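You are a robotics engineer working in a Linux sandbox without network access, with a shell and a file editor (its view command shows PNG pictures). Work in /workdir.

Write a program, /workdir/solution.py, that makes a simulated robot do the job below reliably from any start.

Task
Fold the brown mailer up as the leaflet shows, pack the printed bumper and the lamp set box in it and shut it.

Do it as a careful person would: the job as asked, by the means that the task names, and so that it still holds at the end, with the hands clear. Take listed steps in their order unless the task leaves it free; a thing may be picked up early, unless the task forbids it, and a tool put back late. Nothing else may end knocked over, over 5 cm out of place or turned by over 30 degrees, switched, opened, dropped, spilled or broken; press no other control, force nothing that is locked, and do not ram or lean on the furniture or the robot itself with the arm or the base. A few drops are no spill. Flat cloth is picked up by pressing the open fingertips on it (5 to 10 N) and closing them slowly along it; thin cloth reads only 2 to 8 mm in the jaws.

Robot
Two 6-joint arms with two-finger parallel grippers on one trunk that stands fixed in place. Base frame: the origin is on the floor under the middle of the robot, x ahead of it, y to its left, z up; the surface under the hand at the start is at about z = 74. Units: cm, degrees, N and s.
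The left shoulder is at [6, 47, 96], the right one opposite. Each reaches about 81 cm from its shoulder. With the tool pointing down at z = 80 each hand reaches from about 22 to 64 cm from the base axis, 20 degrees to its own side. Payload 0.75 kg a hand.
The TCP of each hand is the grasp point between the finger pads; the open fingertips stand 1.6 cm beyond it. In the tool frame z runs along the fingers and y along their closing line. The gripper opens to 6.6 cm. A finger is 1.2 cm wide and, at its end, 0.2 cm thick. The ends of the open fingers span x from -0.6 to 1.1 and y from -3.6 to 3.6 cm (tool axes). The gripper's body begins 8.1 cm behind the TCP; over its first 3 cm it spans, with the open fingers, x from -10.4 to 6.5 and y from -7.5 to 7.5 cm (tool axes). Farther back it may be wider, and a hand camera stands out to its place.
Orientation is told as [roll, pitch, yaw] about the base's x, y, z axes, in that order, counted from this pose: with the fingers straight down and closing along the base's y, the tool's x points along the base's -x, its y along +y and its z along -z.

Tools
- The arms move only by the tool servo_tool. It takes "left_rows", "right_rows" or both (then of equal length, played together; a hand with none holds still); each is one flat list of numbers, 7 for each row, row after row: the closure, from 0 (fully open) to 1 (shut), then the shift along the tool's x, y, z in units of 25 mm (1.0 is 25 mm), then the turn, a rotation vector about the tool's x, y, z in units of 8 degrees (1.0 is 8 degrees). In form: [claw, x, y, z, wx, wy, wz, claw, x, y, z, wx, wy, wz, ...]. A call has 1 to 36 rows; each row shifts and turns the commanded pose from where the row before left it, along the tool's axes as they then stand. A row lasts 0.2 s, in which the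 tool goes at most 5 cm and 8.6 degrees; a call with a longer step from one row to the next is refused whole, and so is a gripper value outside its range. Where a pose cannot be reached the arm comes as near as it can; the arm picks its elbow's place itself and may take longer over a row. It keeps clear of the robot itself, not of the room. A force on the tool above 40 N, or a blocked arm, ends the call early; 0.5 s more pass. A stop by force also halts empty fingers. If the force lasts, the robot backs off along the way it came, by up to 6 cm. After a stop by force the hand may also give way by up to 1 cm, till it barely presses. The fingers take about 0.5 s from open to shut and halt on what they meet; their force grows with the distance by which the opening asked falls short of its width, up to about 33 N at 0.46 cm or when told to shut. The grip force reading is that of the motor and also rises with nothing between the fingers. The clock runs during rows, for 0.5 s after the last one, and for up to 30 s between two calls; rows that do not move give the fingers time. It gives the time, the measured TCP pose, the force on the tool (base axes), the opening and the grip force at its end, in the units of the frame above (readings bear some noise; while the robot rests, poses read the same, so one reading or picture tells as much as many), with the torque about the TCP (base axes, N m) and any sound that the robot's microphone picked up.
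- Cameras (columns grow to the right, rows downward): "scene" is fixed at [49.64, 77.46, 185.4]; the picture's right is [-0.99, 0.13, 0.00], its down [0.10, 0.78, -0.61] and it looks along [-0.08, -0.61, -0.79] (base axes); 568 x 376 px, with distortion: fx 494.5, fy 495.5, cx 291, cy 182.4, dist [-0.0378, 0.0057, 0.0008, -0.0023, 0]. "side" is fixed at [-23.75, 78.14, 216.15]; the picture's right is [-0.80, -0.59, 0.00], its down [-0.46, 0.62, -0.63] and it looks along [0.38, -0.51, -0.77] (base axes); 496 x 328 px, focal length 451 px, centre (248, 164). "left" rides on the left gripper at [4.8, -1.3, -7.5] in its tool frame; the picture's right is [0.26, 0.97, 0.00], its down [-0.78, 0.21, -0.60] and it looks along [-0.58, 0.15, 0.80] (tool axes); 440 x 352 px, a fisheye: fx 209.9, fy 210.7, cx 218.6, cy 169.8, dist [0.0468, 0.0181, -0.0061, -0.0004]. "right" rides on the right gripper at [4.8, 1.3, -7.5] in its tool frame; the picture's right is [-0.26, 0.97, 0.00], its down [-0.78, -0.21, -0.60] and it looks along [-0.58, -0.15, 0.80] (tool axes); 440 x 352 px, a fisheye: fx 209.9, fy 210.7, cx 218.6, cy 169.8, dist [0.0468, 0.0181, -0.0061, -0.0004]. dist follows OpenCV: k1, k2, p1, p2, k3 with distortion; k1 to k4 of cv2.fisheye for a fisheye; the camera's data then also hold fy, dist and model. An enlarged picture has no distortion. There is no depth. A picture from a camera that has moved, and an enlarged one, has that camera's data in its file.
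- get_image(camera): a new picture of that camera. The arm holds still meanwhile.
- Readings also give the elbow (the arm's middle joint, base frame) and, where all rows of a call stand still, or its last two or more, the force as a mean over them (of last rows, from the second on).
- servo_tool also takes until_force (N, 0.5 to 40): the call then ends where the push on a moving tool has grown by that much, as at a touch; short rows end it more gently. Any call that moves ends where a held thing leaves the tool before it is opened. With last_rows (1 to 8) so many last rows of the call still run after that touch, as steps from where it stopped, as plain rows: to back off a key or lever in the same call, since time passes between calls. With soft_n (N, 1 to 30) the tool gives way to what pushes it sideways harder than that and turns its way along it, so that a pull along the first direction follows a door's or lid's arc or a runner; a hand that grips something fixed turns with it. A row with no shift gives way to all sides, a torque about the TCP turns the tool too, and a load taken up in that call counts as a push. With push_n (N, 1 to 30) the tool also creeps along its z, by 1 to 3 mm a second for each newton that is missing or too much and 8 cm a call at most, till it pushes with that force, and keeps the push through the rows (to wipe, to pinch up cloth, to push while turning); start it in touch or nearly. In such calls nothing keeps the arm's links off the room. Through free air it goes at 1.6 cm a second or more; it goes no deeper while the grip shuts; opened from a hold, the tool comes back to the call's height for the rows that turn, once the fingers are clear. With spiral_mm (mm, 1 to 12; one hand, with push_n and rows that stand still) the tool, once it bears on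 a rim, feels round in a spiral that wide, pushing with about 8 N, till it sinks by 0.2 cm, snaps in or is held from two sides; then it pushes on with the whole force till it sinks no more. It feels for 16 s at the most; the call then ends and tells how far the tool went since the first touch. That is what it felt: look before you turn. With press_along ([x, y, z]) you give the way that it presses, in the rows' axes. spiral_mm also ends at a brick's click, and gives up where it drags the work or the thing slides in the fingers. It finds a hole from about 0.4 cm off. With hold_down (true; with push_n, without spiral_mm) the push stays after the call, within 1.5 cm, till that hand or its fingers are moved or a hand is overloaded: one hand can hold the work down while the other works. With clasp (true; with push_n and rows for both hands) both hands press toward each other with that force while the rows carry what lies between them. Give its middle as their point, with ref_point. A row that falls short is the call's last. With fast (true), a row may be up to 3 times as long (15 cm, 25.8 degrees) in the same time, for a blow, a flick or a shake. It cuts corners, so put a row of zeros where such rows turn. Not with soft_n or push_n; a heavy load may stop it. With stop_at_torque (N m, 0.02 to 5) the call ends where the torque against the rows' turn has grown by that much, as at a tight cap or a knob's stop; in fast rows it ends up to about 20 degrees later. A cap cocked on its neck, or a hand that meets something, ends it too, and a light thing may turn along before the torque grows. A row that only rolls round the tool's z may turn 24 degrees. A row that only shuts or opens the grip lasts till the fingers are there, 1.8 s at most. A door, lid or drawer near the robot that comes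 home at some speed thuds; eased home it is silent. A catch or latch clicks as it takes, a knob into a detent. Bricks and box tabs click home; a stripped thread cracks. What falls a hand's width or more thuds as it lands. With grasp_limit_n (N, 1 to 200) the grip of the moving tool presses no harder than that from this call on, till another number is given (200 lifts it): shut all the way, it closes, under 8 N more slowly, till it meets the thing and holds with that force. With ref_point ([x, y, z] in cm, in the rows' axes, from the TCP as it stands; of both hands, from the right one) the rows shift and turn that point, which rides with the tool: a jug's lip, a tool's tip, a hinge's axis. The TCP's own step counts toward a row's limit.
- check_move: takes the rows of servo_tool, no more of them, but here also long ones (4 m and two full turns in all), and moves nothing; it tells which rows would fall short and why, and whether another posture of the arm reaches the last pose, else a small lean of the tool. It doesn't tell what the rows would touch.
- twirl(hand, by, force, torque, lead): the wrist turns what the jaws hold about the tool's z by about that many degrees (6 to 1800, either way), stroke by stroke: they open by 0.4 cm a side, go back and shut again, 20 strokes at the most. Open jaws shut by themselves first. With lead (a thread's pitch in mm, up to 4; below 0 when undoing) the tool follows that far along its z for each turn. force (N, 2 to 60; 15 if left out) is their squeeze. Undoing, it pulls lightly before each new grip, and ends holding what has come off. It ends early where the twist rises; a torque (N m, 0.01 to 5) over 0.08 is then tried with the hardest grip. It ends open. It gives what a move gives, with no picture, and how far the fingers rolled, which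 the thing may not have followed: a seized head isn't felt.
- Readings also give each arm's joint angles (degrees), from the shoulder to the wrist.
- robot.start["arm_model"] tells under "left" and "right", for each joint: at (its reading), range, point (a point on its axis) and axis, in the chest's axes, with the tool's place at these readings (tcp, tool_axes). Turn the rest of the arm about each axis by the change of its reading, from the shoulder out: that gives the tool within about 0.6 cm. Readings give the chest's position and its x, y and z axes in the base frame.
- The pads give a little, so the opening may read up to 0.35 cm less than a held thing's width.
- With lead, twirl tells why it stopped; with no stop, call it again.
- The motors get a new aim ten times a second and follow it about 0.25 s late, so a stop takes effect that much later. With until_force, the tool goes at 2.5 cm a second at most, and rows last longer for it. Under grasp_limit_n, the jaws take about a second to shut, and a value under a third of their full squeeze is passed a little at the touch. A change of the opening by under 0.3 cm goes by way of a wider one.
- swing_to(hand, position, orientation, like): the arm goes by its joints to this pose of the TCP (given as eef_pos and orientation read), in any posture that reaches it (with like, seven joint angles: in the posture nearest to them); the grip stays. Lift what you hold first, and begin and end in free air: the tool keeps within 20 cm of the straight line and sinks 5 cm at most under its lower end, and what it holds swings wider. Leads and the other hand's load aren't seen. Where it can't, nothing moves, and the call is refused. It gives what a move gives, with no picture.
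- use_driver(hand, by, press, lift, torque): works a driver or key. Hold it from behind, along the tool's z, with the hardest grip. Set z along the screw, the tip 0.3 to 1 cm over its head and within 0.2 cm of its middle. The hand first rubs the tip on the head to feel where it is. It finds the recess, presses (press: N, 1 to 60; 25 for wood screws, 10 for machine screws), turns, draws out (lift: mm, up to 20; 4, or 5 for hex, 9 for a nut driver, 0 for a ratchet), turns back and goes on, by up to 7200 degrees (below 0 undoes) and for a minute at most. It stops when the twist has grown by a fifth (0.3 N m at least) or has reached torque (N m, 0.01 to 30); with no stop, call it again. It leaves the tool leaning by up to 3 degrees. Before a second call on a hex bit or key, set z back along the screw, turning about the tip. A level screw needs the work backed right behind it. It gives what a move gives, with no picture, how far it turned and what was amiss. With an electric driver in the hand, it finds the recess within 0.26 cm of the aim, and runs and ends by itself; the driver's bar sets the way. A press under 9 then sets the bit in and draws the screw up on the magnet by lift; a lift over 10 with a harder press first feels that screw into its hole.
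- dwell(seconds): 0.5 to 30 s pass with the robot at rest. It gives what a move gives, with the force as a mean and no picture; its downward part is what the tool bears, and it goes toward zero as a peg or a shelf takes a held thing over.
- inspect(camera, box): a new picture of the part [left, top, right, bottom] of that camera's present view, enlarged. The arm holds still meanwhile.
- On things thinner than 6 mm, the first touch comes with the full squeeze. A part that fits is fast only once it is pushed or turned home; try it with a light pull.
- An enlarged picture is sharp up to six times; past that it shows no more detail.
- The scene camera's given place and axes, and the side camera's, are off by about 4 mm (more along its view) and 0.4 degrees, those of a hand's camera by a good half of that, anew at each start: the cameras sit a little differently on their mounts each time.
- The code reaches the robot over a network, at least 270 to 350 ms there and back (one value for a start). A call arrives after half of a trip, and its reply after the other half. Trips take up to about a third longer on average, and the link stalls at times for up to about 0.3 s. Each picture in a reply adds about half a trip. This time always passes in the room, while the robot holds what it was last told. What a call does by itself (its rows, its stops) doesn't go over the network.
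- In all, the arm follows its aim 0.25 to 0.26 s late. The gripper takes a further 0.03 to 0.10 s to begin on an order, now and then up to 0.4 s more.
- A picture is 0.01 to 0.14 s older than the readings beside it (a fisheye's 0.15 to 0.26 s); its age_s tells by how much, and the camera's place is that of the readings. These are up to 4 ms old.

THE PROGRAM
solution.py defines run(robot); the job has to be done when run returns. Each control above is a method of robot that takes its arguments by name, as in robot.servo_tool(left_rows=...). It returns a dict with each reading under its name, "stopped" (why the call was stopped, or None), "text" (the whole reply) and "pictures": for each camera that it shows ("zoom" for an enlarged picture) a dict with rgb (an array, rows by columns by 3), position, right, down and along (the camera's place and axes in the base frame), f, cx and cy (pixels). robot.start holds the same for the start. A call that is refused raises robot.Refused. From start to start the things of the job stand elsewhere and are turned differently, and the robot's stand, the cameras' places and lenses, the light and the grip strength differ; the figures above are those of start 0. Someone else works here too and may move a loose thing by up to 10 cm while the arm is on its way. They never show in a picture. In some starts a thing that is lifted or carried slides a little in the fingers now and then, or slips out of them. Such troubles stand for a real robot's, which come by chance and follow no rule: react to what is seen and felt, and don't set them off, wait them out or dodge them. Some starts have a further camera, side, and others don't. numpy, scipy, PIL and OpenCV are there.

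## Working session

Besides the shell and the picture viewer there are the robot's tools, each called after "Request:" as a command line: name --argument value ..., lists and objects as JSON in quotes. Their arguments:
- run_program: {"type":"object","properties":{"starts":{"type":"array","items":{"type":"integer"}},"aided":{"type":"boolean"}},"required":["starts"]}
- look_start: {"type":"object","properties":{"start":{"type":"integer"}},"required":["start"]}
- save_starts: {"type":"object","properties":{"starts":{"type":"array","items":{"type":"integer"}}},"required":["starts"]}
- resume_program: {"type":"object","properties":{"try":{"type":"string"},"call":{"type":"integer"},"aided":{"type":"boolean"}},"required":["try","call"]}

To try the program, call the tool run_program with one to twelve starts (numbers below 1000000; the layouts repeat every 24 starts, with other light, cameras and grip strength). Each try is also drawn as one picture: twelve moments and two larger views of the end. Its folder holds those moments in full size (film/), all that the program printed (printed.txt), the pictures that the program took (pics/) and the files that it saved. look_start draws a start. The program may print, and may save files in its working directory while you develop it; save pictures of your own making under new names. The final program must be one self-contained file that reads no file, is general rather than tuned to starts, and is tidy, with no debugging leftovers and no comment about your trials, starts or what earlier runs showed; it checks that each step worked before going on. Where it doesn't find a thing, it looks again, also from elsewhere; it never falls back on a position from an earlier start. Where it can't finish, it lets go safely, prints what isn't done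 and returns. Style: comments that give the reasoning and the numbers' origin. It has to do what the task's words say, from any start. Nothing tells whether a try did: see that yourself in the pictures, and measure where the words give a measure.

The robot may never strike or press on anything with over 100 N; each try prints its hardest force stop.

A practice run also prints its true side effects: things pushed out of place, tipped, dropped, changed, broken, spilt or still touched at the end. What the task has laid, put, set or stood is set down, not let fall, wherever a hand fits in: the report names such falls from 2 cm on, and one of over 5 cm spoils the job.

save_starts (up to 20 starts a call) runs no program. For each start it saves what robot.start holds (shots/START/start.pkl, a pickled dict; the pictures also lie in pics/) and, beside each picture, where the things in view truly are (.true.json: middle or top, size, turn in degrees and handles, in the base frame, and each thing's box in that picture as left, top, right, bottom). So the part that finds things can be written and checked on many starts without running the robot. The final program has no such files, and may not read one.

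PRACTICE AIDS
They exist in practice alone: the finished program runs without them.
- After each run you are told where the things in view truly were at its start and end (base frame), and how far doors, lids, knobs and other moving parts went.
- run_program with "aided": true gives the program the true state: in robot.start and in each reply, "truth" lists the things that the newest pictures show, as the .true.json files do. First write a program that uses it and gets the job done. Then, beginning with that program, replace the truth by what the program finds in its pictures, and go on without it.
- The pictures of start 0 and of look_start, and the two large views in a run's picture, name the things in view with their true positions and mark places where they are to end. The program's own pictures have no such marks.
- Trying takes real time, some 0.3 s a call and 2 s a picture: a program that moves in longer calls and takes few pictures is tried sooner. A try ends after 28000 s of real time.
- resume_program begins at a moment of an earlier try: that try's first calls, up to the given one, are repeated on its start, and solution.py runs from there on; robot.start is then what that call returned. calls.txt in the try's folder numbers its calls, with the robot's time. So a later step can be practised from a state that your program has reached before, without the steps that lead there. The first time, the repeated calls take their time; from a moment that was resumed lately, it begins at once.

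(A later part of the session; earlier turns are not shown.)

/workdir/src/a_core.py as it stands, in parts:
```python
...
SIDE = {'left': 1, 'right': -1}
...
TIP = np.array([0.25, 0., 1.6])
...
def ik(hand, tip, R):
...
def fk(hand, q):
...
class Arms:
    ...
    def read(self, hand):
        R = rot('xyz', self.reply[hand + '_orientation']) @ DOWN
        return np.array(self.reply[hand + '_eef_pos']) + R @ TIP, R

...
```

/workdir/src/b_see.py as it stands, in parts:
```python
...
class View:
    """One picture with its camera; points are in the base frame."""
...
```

View /tmp/a.png

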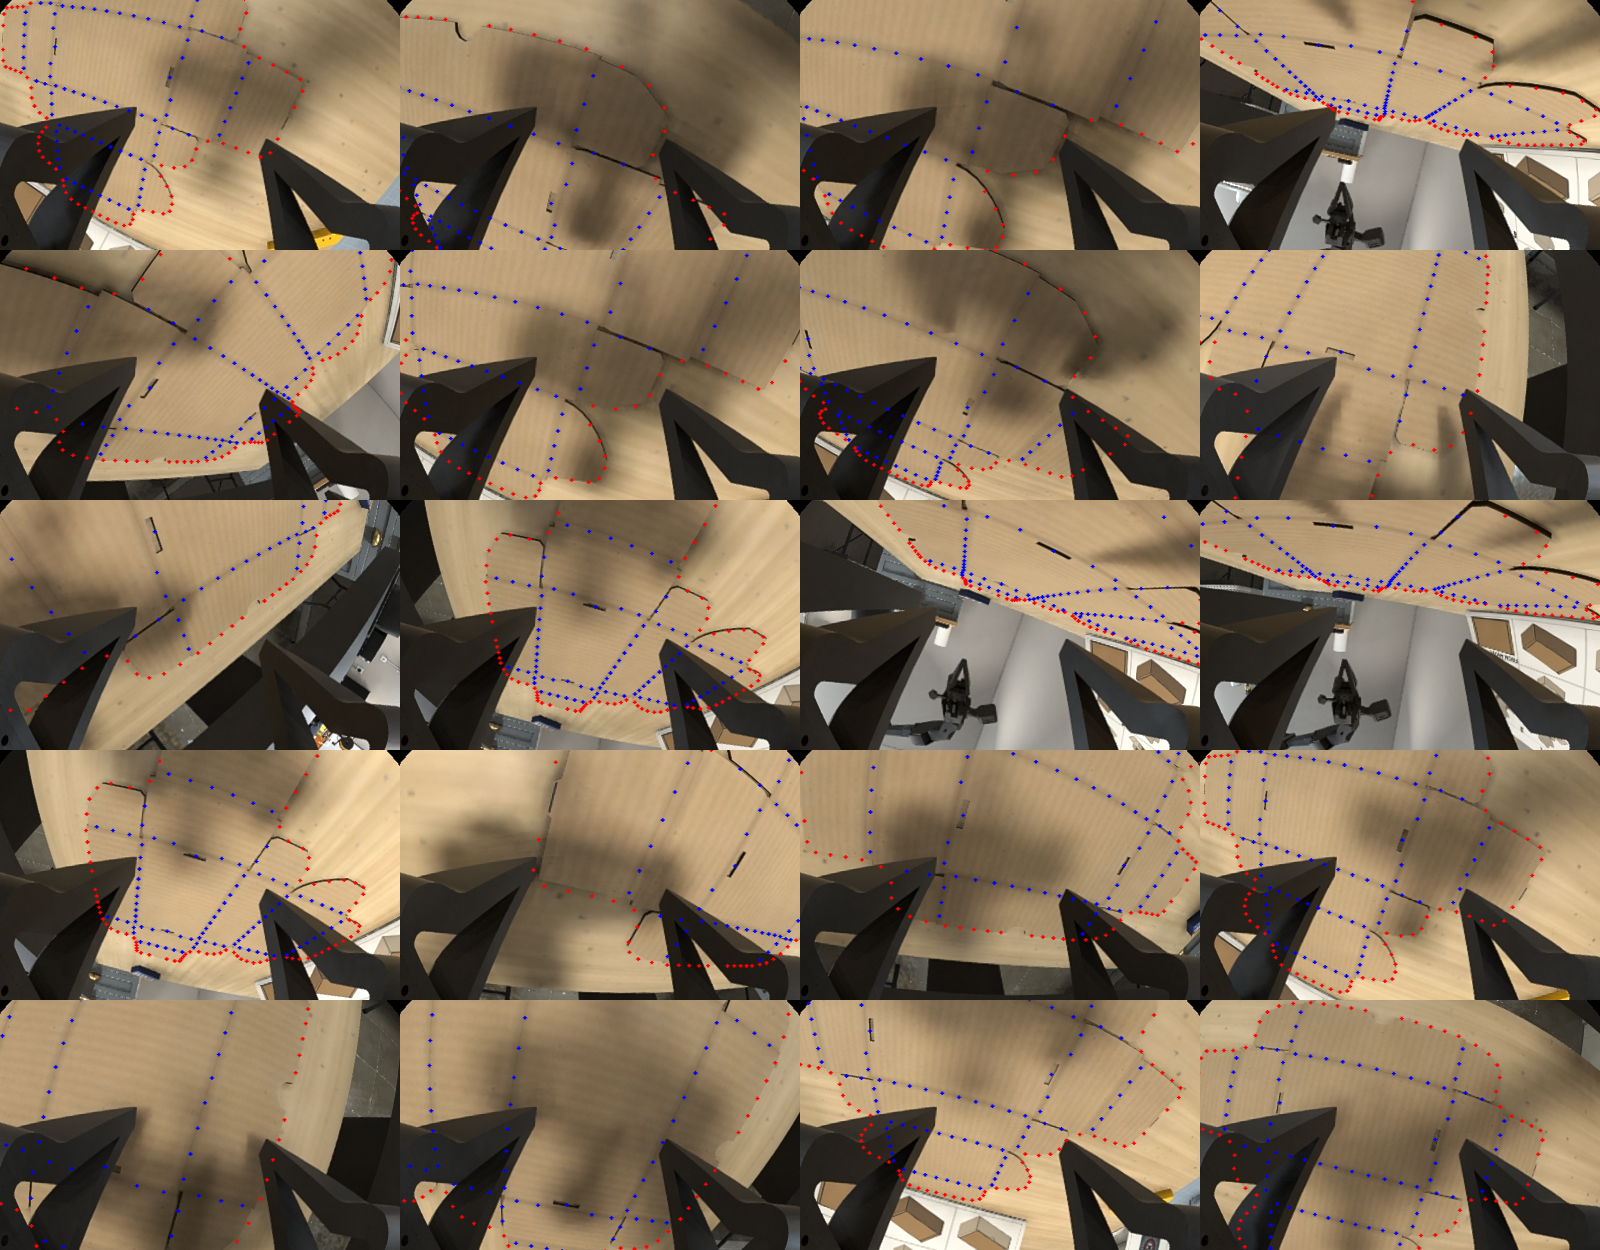

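```bash
cd /workdir
python3 dev/cal.py 99 >/dev/null; cat > dev/cal2.py <<'E'
import pickle
exec(open('/workdir/src/a_core.py').read())
np.set_printoptions(linewidth=170,suppress=True,precision=2)
F=pickle.load(open('/tmp/fit.pkl','rb'))
def jac(h,tip,R):
    q=ik(h,tip,R)[0]; p0,R0=fk(h,q); J=[]
    for i in range(6):
        p,Rr=fk(h,q+np.eye(6)[i]*.01); J.append(np.r_[p-p0,Rot.from_matrix(Rr@R0.T).as_rotvec()]*100)
    return np.array(J).T,q
W=np.array([1,1,1,15,15,15.])
for s in(6,31,22):
  for h in SIDE:
    K=[k for k in F if k[:2]==(s,h)]
    for name in('none','joint','joint+base','+tool','+sag'):
        A=[];b=[]
        for k in K:
            x,qq,n,pv,Rt,p,o,a=F[k]; J,q=jac(h,pv,Rt)
            B=np.eye(6)[:,[0,1,2,5]].copy(); B[:3,3]=np.cross([0,0,1],pv-o); B[:,3]*=.017
            T=np.zeros((6,6)); T[:3,:3]=Rt; T[3:,3:]=Rt*.017
            com=pv-Rt@TIP-9*Rt[:,2]-1.5*Rt[:,0]; tau=np.array([J[2,i]+np.cross(J[3:,i],com-pv)[2] for i in range(6)])
            S=J[:,1:5]*tau[1:5]*5
            M={'none':np.zeros((6,1)),'joint':J,'joint+base':np.c_[J,B],'+tool':np.c_[J,B,T],'+sag':np.c_[J,B,T,S]}[name]
            A.append(M*W[:,None]); b.append(x*W)
        A=np.vstack(A); b=np.concatenate(b); w=np.ones(len(b))
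        for it in range(5):
            d=np.linalg.solve((A.T*w)@A+.003*np.eye(A.shape[1]),(A.T*w)@b); r=b-A@d; w=1/(1+(r/.3)**2)
        r=r.reshape(-1,6)/W
        print(s,h[0],name.ljust(10),'med',np.median(abs(r[:,:3]),0),'max',abs(r[:,:3]).max(0),'rot',np.degrees(np.median(abs(r[:,3:]),0)), d if name in('joint+base','+sag') else '')
E
python3 dev/cal2.py
```

```text
6 l none       med [0.19 0.36 0.1 ] max [0.7  0.54 0.47] rot [1.35 1.08 0.85] 
6 l joint      med [0.11 0.12 0.11] max [0.8  0.47 0.36] rot [0.34 0.78 0.3 ] 
6 l joint+base med [0.14 0.08 0.1 ] max [0.64 0.46 0.36] rot [0.34 0.52 0.23] [ 0.43 -0.07  0.06 -1.55  0.54  1.26  0.09  0.2   0.15 -0.6 ]
6 l +tool      med [0.09 0.08 0.11] max [0.36 0.39 0.3 ] rot [0.33 0.27 0.27] 
6 l +sag       med [0.08 0.08 0.09] max [0.28 0.28 0.32] rot [0.31 0.24 0.25] [ 0.46  0.2  -0.44 -1.8   0.57  0.71  0.33 -0.16 -0.34 -0.62  0.24  0.03 -0.59 -0.02 -0.29 -0.69  0.14 -0.47  0.78  0.51]
6 r none       med [0.31 0.31 0.34] max [1.46 0.78 0.81] rot [0.94 2.27 0.63] 
6 r joint      med [0.19 0.13 0.14] max [0.49 0.33 0.48] rot [0.42 0.63 0.29] 
6 r joint+base med [0.19 0.14 0.11] max [0.7  0.35 0.51] rot [0.28 0.39 0.16] [ 0.43 -0.82  0.77 -2.46 -1.32  0.94 -0.43  0.46 -0.48 -0.17]
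6 r +tool      med [0.09 0.09 0.14] max [0.52 0.28 0.51] rot [0.31 0.41 0.16] 
6 r +sag       med [0.06 0.09 0.1 ] max [0.33 0.28 0.54] rot [0.33 0.25 0.14] [ 0.57 -1.23 -0.33 -2.67 -1.51  0.68 -0.27  0.53 -0.87  0.06  0.11  0.17 -0.38  0.06 -0.1   0.66 -0.03 -0.69  1.06  0.54]
31 l none       med [0.18 0.24 0.46] max [1.6  0.72 1.01] rot [2.53 1.18 2.69] 
31 l joint      med [0.1  0.1  0.12] max [0.28 0.43 0.44] rot [0.62 0.35 0.23] 
31 l joint+base med [0.1  0.12 0.09] max [0.25 0.44 0.35] rot [0.29 0.3  0.32] [-0.73 -1.57  0.62  3.39  0.19 -0.46  0.27  0.35 -0.73  0.32]
31 l +tool      med [0.08 0.07 0.09] max [0.3  0.47 0.29] rot [0.23 0.31 0.33] 
31 l +sag       med [0.07 0.06 0.07] max [0.25 0.42 0.34] rot [0.27 0.22 0.24] [-0.74 -1.45  0.37  3.38  0.15 -0.32  0.25  0.26 -1.05  0.38 -0.11 -0.04 -0.39 -0.02 -0.04  0.31  0.   -0.13  1.22  0.76]
31 r none       med [0.36 0.32 0.33] max [1.67 0.96 1.04] rot [1.77 1.72 0.98] 
31 r joint      med [0.15 0.3  0.15] max [0.56 0.57 0.4 ] rot [0.44 0.45 0.27] 
31 r joint+base med [0.17 0.26 0.09] max [0.56 0.49 0.42] rot [0.26 0.35 0.2 ] [-0.68 -1.74  1.35  3.25  1.   -1.68  0.84 -0.16 -0.82  0.08]
31 r +tool      med [0.04 0.08 0.08] max [0.25 0.26 0.49] rot [0.14 0.31 0.17] 
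31 r +sag       med [0.03 0.08 0.06] max [0.22 0.28 0.51] rot [0.18 0.24 0.11] [-0.63 -1.42  0.27  3.36  1.02 -0.83  0.84 -0.36 -0.89  0.25 -0.05  0.38 -0.17  0.09 -0.15 -0.81  0.01 -0.37  0.9   0.45]
22 l none       med [0.37 0.2  0.42] max [1.85 0.53 0.96] rot [1.98 1.86 1.19] 
22 l joint      med [0.17 0.09 0.12] max [0.42 0.42 0.76] rot [0.24 0.58 0.32] 
22 l joint+base med [0.14 0.12 0.1 ] max [0.39 0.42 0.69] rot [0.23 0.62 0.34] [ 0.75 -0.74  1.15 -3.57 -0.75  2.15 -0.02 -0.54 -0.19 -0.42]
22 l +tool      med [0.08 0.09 0.11] max [0.33 0.27 0.7 ] rot [0.2  0.43 0.24] 
22 l +sag       med [0.08 0.1  0.1 ] max [0.32 0.31 0.67] rot [0.19 0.38 0.23] [ 0.83  0.5  -0.18 -3.52 -0.98  1.14 -0.08 -0.46 -0.15 -0.5  -0.18 -0.11 -0.2  -0.26 -0.31 -1.11  0.2  -0.51  0.22  0.36]
22 r none       med [0.28 0.89 0.62] max [2.24 1.64 1.04] rot [1.27 3.46 3.5 ] 
22 r joint      med [0.2  0.13 0.16] max [0.6  0.32 0.37] rot [0.33 0.71 0.37] 
22 r joint+base med [0.12 0.18 0.1 ] max [0.34 0.37 0.31] rot [0.21 0.36 0.23] [ 0.84 -0.51  0.02 -3.8  -0.92 -0.95 -0.67  0.83 -0.77 -0.17]
22 r +tool      med [0.06 0.09 0.06] max [0.2  0.34 0.34] rot [0.19 0.33 0.25] 
22 r +sag       med [0.06 0.1  0.06] max [0.19 0.32 0.37] rot [0.22 0.35 0.2 ] [ 0.89 -0.55 -0.76 -3.72 -1.03 -0.47 -0.72  0.68 -0.79 -0.08 -0.11  0.19 -0.06 -0.01  0.07 -0.46 -0.05 -0.31  0.47  0.46]
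```

```bash
cd /workdir && grep -h "edge" runs/050_start31/log.txt | head -4; echo; grep -h "edge" runs/050_start22/log.txt | head -4; echo;  grep -h "edge" runs/050_start6/log.txt | head -5; cat > dev/cal3.py <<'E'
exec(open('/workdir/dev/cal2.py').read().split("W=np")[0])
for s in(6,31,22): print(s,[F[s,'left',i][0][:3].round(2) for i in(1,2)],F[s,'right',13][0][:3].round(2))
W=1/np.array([.12,.12,.12,.006,.006,.006])
def M(k,sig):
    x,qq,n,pv,Rt,p,o,a=F[k]; J,q=jac(k[1],pv,Rt)
    B=np.eye(6)[:,[0,1,2,5]].copy(); B[:3,3]=np.cross([0,0,1],pv-o); B[:,3]*=.017
    T=np.zeros((6,6)); T[:3,:3]=Rt; T[3:,3:]=Rt*.017
    com=pv-Rt@TIP-9*Rt[:,2]-1.5*Rt[:,0]; tau=np.array([J[2,i]+np.cross(J[3:,i],com-pv)[2] for i in range(6)])
    return np.c_[J,B,T,J[:,1:5]*tau[1:5]*5]*sig, x-(J[:,1:5]*tau[1:5]*5)@SG
for SG in(np.zeros(4),np.array([0,-.4,.9,.5])):
 for use in([0,9,10,15],[0,9,11,18,19,14],[0,9,11,18,19,14,16,3],list(range(20))):
  for nm,sig in(('j+b',[1,1,1,3,1.5,1.5]+[.6]*4+[0]*10),('+t',[1,1,1,3,1.5,1.5]+[.6]*4+[.2]*3+[.3]*3+[0]*4),('+s',[1,1,1,3,1.5,1.5]+[.6]*4+[.2]*3+[.3]*3+[.6]*4)):
    R=[]
    for s in(6,31,22):
      for h in SIDE:
        A,b=zip(*[M((s,h,i),np.array(sig)) for i in range(20)]); A=np.array(A); b=np.array(b)
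        a_=(A[use]*W[:,None]).reshape(-1,20); d=np.linalg.solve(a_.T@a_+np.eye(20),a_.T@(b[use]*W).ravel()); R.append(b-A@d)
    R=np.array(R); print(SG[2],len(use),nm,'rms',np.sqrt((R[...,:3]**2).mean((0,1))),'p95',np.percentile(abs(R[...,:3]),95,axis=(0,1)),'rot',np.degrees(np.sqrt((R[...,3:]**2).mean())).round(2))
print(np.c_[np.arange(20),R[:3*2:2].mean(0)[:,:3],R[1::2].mean(0)[:,:3],np.degrees(R[::2].mean(0)[:,3:])])
E
python3 dev/cal3.py
```

```text
   edge 13.250930529300426 z0 -0.16
   edge 13.292834234280166 z0 -0.21
   edge 13.092765366483546 z0 -0.16
   edge 20.442283241326056 z0 -0.08

   edge 13.210045681853972 z0 0.12
   edge 13.286430889336577 z0 0.11
   edge 21.077060119409428 z0 0.13
   edge 21.01392264699322 z0 0.13

   edge 12.790810297675453 z0 0.06
   edge 12.938093088734949 z0 0.01
   edge 12.397726048915908 z0 0.04
   edge 21.409313979105427 z0 0.1
6 [array([ 0.09,  0.45, -0.09]), array([-0.19,  0.3 ,  0.08])] [0.49 0.39 0.2 ]
31 [array([ 0.29, -0.06,  0.23]), array([ 0.14, -0.02,  0.25])] [ 0.33 -0.76  0.01]
22 [array([ 0.42, -0.13, -0.44]), array([-0.11, -0.15,  0.53])] [-0.18  0.97 -0.54]
0.0 4 j+b rms [0.28 0.24 0.21] p95 [0.62 0.48 0.45] rot 0.61
0.0 4 +t rms [0.25 0.14 0.22] p95 [0.46 0.3  0.45] rot 0.58
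0.0 4 +s rms [0.23 0.14 0.23] p95 [0.46 0.28 0.5 ] rot 0.6
0.0 6 j+b rms [0.24 0.23 0.19] p95 [0.5  0.43 0.36] rot 0.59
0.0 6 +t rms [0.16 0.17 0.19] p95 [0.34 0.3  0.35] rot 0.56
0.0 6 +s rms [0.14 0.18 0.18] p95 [0.3  0.33 0.35] rot 0.57
0.0 8 j+b rms [0.22 0.22 0.18] p95 [0.47 0.42 0.36] rot 0.59
0.0 8 +t rms [0.15 0.15 0.18] p95 [0.27 0.25 0.35] rot 0.56
0.0 8 +s rms [0.13 0.16 0.18] p95 [0.26 0.28 0.34] rot 0.56
0.0 20 j+b rms [0.21 0.22 0.18] p95 [0.38 0.39 0.35] rot 0.55
0.0 20 +t rms [0.13 0.14 0.18] p95 [0.26 0.26 0.33] rot 0.52
0.0 20 +s rms [0.12 0.14 0.16] p95 [0.23 0.27 0.3 ] rot 0.52
0.9 4 j+b rms [0.28 0.24 0.21] p95 [0.59 0.49 0.45] rot 0.64
0.9 4 +t rms [0.21 0.14 0.22] p95 [0.4  0.29 0.4 ] rot 0.6
0.9 4 +s rms [0.21 0.15 0.23] p95 [0.43 0.3  0.49] rot 0.61
0.9 6 j+b rms [0.22 0.24 0.19] p95 [0.47 0.47 0.35] rot 0.6
0.9 6 +t rms [0.14 0.18 0.19] p95 [0.29 0.32 0.35] rot 0.57
0.9 6 +s rms [0.14 0.19 0.18] p95 [0.26 0.33 0.36] rot 0.57
0.9 8 j+b rms [0.21 0.23 0.19] p95 [0.41 0.43 0.35] rot 0.6
0.9 8 +t rms [0.12 0.15 0.19] p95 [0.27 0.28 0.36] rot 0.56
0.9 8 +s rms [0.13 0.16 0.18] p95 [0.26 0.29 0.36] rot 0.56
0.9 20 j+b rms [0.2  0.23 0.18] p95 [0.36 0.42 0.4 ] rot 0.56
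0.9 20 +t rms [0.11 0.14 0.17] p95 [0.22 0.28 0.35] rot 0.52
0.9 20 +s rms [0.12 0.14 0.16] p95 [0.22 0.27 0.3 ] rot 0.51
[[ 0.   -0.04 -0.12 -0.16 -0.14  0.21 -0.23 -0.18 -0.42 -0.01]
 [ 1.    0.17 -0.03 -0.2   0.11 -0.07 -0.16 -0.03 -0.66  0.14]
 [ 2.   -0.15  0.04  0.06 -0.13  0.07 -0.01 -0.57  0.29  0.19]
 [ 3.   -0.09  0.1  -0.   -0.03  0.    0.04  0.31 -0.17  0.07]
 [ 4.   -0.08  0.07  0.14 -0.01 -0.07  0.21  0.36 -0.02  0.16]
 [ 5.   -0.1  -0.05  0.07 -0.05  0.08 -0.09  0.44  0.16  0.13]
 [ 6.    0.14  0.07 -0.05  0.14 -0.17 -0.12 -0.35 -0.26  0.21]
 [ 7.    0.11  0.11  0.11  0.07 -0.02  0.01 -0.86 -0.06 -0.35]
 [ 8.   -0.03 -0.11 -0.22  0.03 -0.07  0.03 -0.15  1.76  0.03]
 [ 9.   -0.12 -0.2   0.03 -0.07  0.19 -0.01  0.09 -0.31  0.24]
 [10.   -0.06  0.13  0.05 -0.02 -0.23  0.06  0.5   0.04  0.11]
 [11.   -0.1   0.06 -0.03  0.05 -0.1   0.02  0.35 -0.02  0.18]
 [12.   -0.1  -0.2   0.01 -0.1   0.22 -0.04  0.14 -0.28  0.16]
 [13.    0.25 -0.32  0.08  0.19  0.13  0.08  0.29  1.2  -0.66]
 [14.    0.17 -0.03  0.12  0.09  0.01  0.45  0.5   0.28 -0.42]
 [15.    0.02  0.08  0.01 -0.06  0.14 -0.16 -0.19 -0.08 -0.34]
 [16.   -0.04  0.07  0.06 -0.   -0.1   0.01 -0.71 -0.58 -0.69]
 [17.    0.05  0.07  0.07 -0.02 -0.14  0.06 -0.34  0.36  0.47]
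 [18.   -0.07  0.07 -0.15 -0.04 -0.03 -0.23 -0.05 -0.33  0.02]
 [19.    0.08  0.2  -0.   -0.05 -0.05  0.04 -0.4   0.15  0.16]]
```

```bash
cd /workdir && ls && cat mk.sh && cat src/a_core.py
```

```text
dev
last.sh
mk.sh
pics
runs
shots
solution.py
src
start0
cat src/a_core.py dev/devlib.py "$@" > solution.py
import numpy as np
import cv2
from scipy.spatial.transform import Rotation as Rot

SIDE = {'left': 1, 'right': -1}
OTHER = {'left': 'right', 'right': 'left'}
TABLE = 74.0
OPEN = 6.6
DOWN = np.diag([-1., 1., -1.])
TIP = np.array([0.25, 0., 1.6])
UPPER, FORE, HAND = 30.59, 30.0, 19.97
PLAY = np.array([0.22, 1.15, 0.5, 0.3, 0.35, 0.3])
SAG = np.array([0., -0.2, 0., 0., 0., 0.])


def rot(axes, angles):
    return Rot.from_euler(axes, angles, degrees=True).as_matrix()


def unit(v):
    return np.asarray(v, float) / np.linalg.norm(v)


def angle_of(R):
    return np.degrees(Rot.from_matrix(R).magnitude())


def polar(r, deg):
    return r * np.cos(np.radians(deg)), r * np.sin(np.radians(deg))


def ik(hand, tip, R):
    s = SIDE[hand]
    w = tip - R @ TIP - HAND * R[:, 2] - [6., 47. * s, 96.]
    azimuth, far = np.arctan2(w[1], w[0]), np.linalg.norm(w)
    d = min(far, UPPER + FORE - 1e-3)
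    line = np.arctan2(np.hypot(w[0], w[1]), w[2])
    upper = line - np.arccos((UPPER**2 + d**2 - FORE**2) / (2 * UPPER * d))
    fore = line + np.arccos((FORE**2 + d**2 - UPPER**2) / (2 * FORE * d))
    wrist = Rot.from_matrix(Rot.from_euler('ZY', [azimuth, fore]).as_matrix().T @ R).as_euler('ZYZ', degrees=True)
    shoulder = np.degrees(upper) - 11.31
    return np.array([-s * np.degrees(azimuth), shoulder, np.degrees(fore) - shoulder, -s * wrist[0], wrist[1], -s * wrist[2]]), far


def fk(hand, q):
    s = SIDE[hand]
    azimuth, upper, fore = np.radians([-s * q[0], q[1] + 11.31, q[1] + q[2]])
    out = UPPER * np.sin(upper) + FORE * np.sin(fore)
    wrist = np.array([6 + out * np.cos(azimuth), 47 * s + out * np.sin(azimuth), 96 + UPPER * np.cos(upper) + FORE * np.cos(fore)])
    R = Rot.from_euler('ZY', [azimuth, fore]).as_matrix() @ rot('ZYZ', [-s * q[3], q[4], -s * q[5]])
    return wrist + HAND * R[:, 2] + R @ TIP, R


def attitude(hand, heading, back, out, roll):
    s = SIDE[hand]
    return rot('ZYX', [heading, back, -s * out]) @ rot('Z', s * roll) @ DOWN


def P(x, y, z, back=0., out=0., roll=0., gap=OPEN, jaw=0):
    """Way point in the mailer's frame, written for the left hand (the right one mirrors y)."""
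    return np.array([x, y, z, back, out, roll, gap, jaw], float)


class Arms:
    def __init__(self, robot):
        self.robot, self.reply = robot, robot.start
        self.origin, self.heading = np.array([35., 0., TABLE]), 0.
        self.goal, self.sent, self.slack, self.trim = {}, {}, {}, {}
        for hand in SIDE:
            self.goal[hand] = np.r_[np.zeros(7), self.reply[hand + '_width']]
            self.trim[hand] = np.zeros(3)
            self.restart(hand)

    def call(self, name, **args):
        reply = getattr(self.robot, name)(**args)
        if 'left_eef_pos' in reply:
            self.reply = reply
        return reply

    def read(self, hand):
        R = rot('xyz', self.reply[hand + '_orientation']) @ DOWN
        return np.array(self.reply[hand + '_eef_pos']) + R @ TIP, R

    def restart(self, hand):
        tip, R = self.sent[hand] = self.read(hand)
        s, g = SIDE[hand], self.goal[hand]
        back, out, roll = Rot.from_matrix(rot('Z', -g[3]) @ R @ DOWN).as_euler('YXZ', degrees=True)
        self.goal[hand] = np.r_[tip, g[3], back, -s * out, (s * roll - g[6] + 180) % 360 - 180 + g[6], g[7]]
        self.slack[hand] = np.zeros(6)

    def world(self, p):
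        return self.origin + rot('Z', self.heading) @ np.asarray(p, float)

    def local(self, p):
        return rot('Z', -self.heading) @ (np.asarray(p, float) - self.origin)

    def resolve(self, hand, p):
        s = SIDE[hand]
        R = attitude(hand, self.heading, *p[3:6])
        tip = self.world([p[0], s * p[1], p[2]]) - s * p[7] * p[6] / 2 * R[:, 1]
        return np.r_[tip, self.heading, p[3:7]]

    def pose(self, hand, g):
        return g[:3], attitude(hand, *g[3:7])

    def move(self, paths, speed=12., turn=40., **options):
        legs = max(len(p) for p in paths.values())
        steps = {h: [] for h in paths}
        at = {h: self.goal[h] for h in paths}
        for i in range(legs):
            to = {h: self.resolve(h, p[min(i, len(p) - 1)]) for h, p in paths.items()}
            n = int(np.ceil(max(max(np.linalg.norm((to[h] - at[h])[:3]) / speed, np.linalg.norm((to[h] - at[h])[3:7]) / turn,
                                    abs(to[h][7] - at[h][7]) / 10, 0.2) for h in paths) / 0.2 - 1e-6))
            for h in paths:
                steps[h] += [at[h] + (to[h] - at[h]) * (j + 1) / n for j in range(n)]
            at = to
        return self.follow(steps, **options)

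    def follow(self, steps, **options):
        rows = {h: [] for h in steps}
        joints = {h: ik(h, *self.pose(h, self.goal[h]))[0] for h in steps}
        for i in range(len(next(iter(steps.values())))):
            aim = {}
            for h in steps:
                tip, R = self.pose(h, steps[h][i])
                q = ik(h, tip + self.trim[h], R)[0]
                q0 = ik(h, tip, R)[0]
                self.slack[h] = np.clip(self.slack[h] + (q0 - joints[h]) / 0.08, -1, 1)
                joints[h], aim[h] = q0, fk(h, q + self.slack[h] * PLAY + SAG)
            n = int(np.ceil(max(max(np.linalg.norm(aim[h][0] - self.sent[h][0]) / 4.6, angle_of(self.sent[h][1].T @ aim[h][1]) / 8.4, 1) for h in steps)))
            for h in steps:
                (p0, R0), (p1, R1) = self.sent[h], aim[h]
                twist = Rot.from_matrix(R0.T @ R1).as_rotvec() / n
                for j in range(1, n + 1):
                    p, R = self.sent[h]
                    pn, Rn = p0 + (p1 - p0) * j / n, R0 @ Rot.from_rotvec(twist * j).as_matrix()
                    shift = R.T @ (pn - Rn @ TIP - p + R @ TIP)
                    rows[h].append([float(np.clip(1 - steps[h][i][7] / OPEN, 0, 1)), *(shift / 2.5), *(np.degrees(twist) / 8)])
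                    self.sent[h] = pn, Rn
                self.goal[h] = steps[h][i]
        for i in range(0, len(next(iter(rows.values()))), 36):
            reply = self.call('servo_tool', **{h + '_rows': [float(v) for row in rows[h][i:i + 36] for v in row] for h in rows}, **options)
            if reply['stopped'] or 'short' in reply['text']:
                for h in SIDE:
                    self.restart(h)
                return False
        return True

    def press(self, hand, newton, rows=8):
        along = self.sent[hand][1].T @ [0., 0., -1.]
        claw = float(np.clip(1 - self.goal[hand][7] / OPEN, 0, 1))
        reply = self.call('servo_tool', **{hand + '_rows': [claw, 0, 0, 0, 0, 0, 0] * rows}, push_n=newton,
                          press_along=[float(v) for v in along], hold_down=True)
        return not reply['stopped']

    def wait(self, seconds):
        self.call('dwell', seconds=seconds)

    def settle(self, hand):
        """In free air: take the gap between reading and goal as an error in the command last sent."""
        tip, R = self.read(hand)
        goal_tip, goal_R = self.pose(hand, self.goal[hand])
        p, Rs = self.sent[hand]
        self.sent[hand] = p + tip - goal_tip, R @ goal_R.T @ Rs
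```

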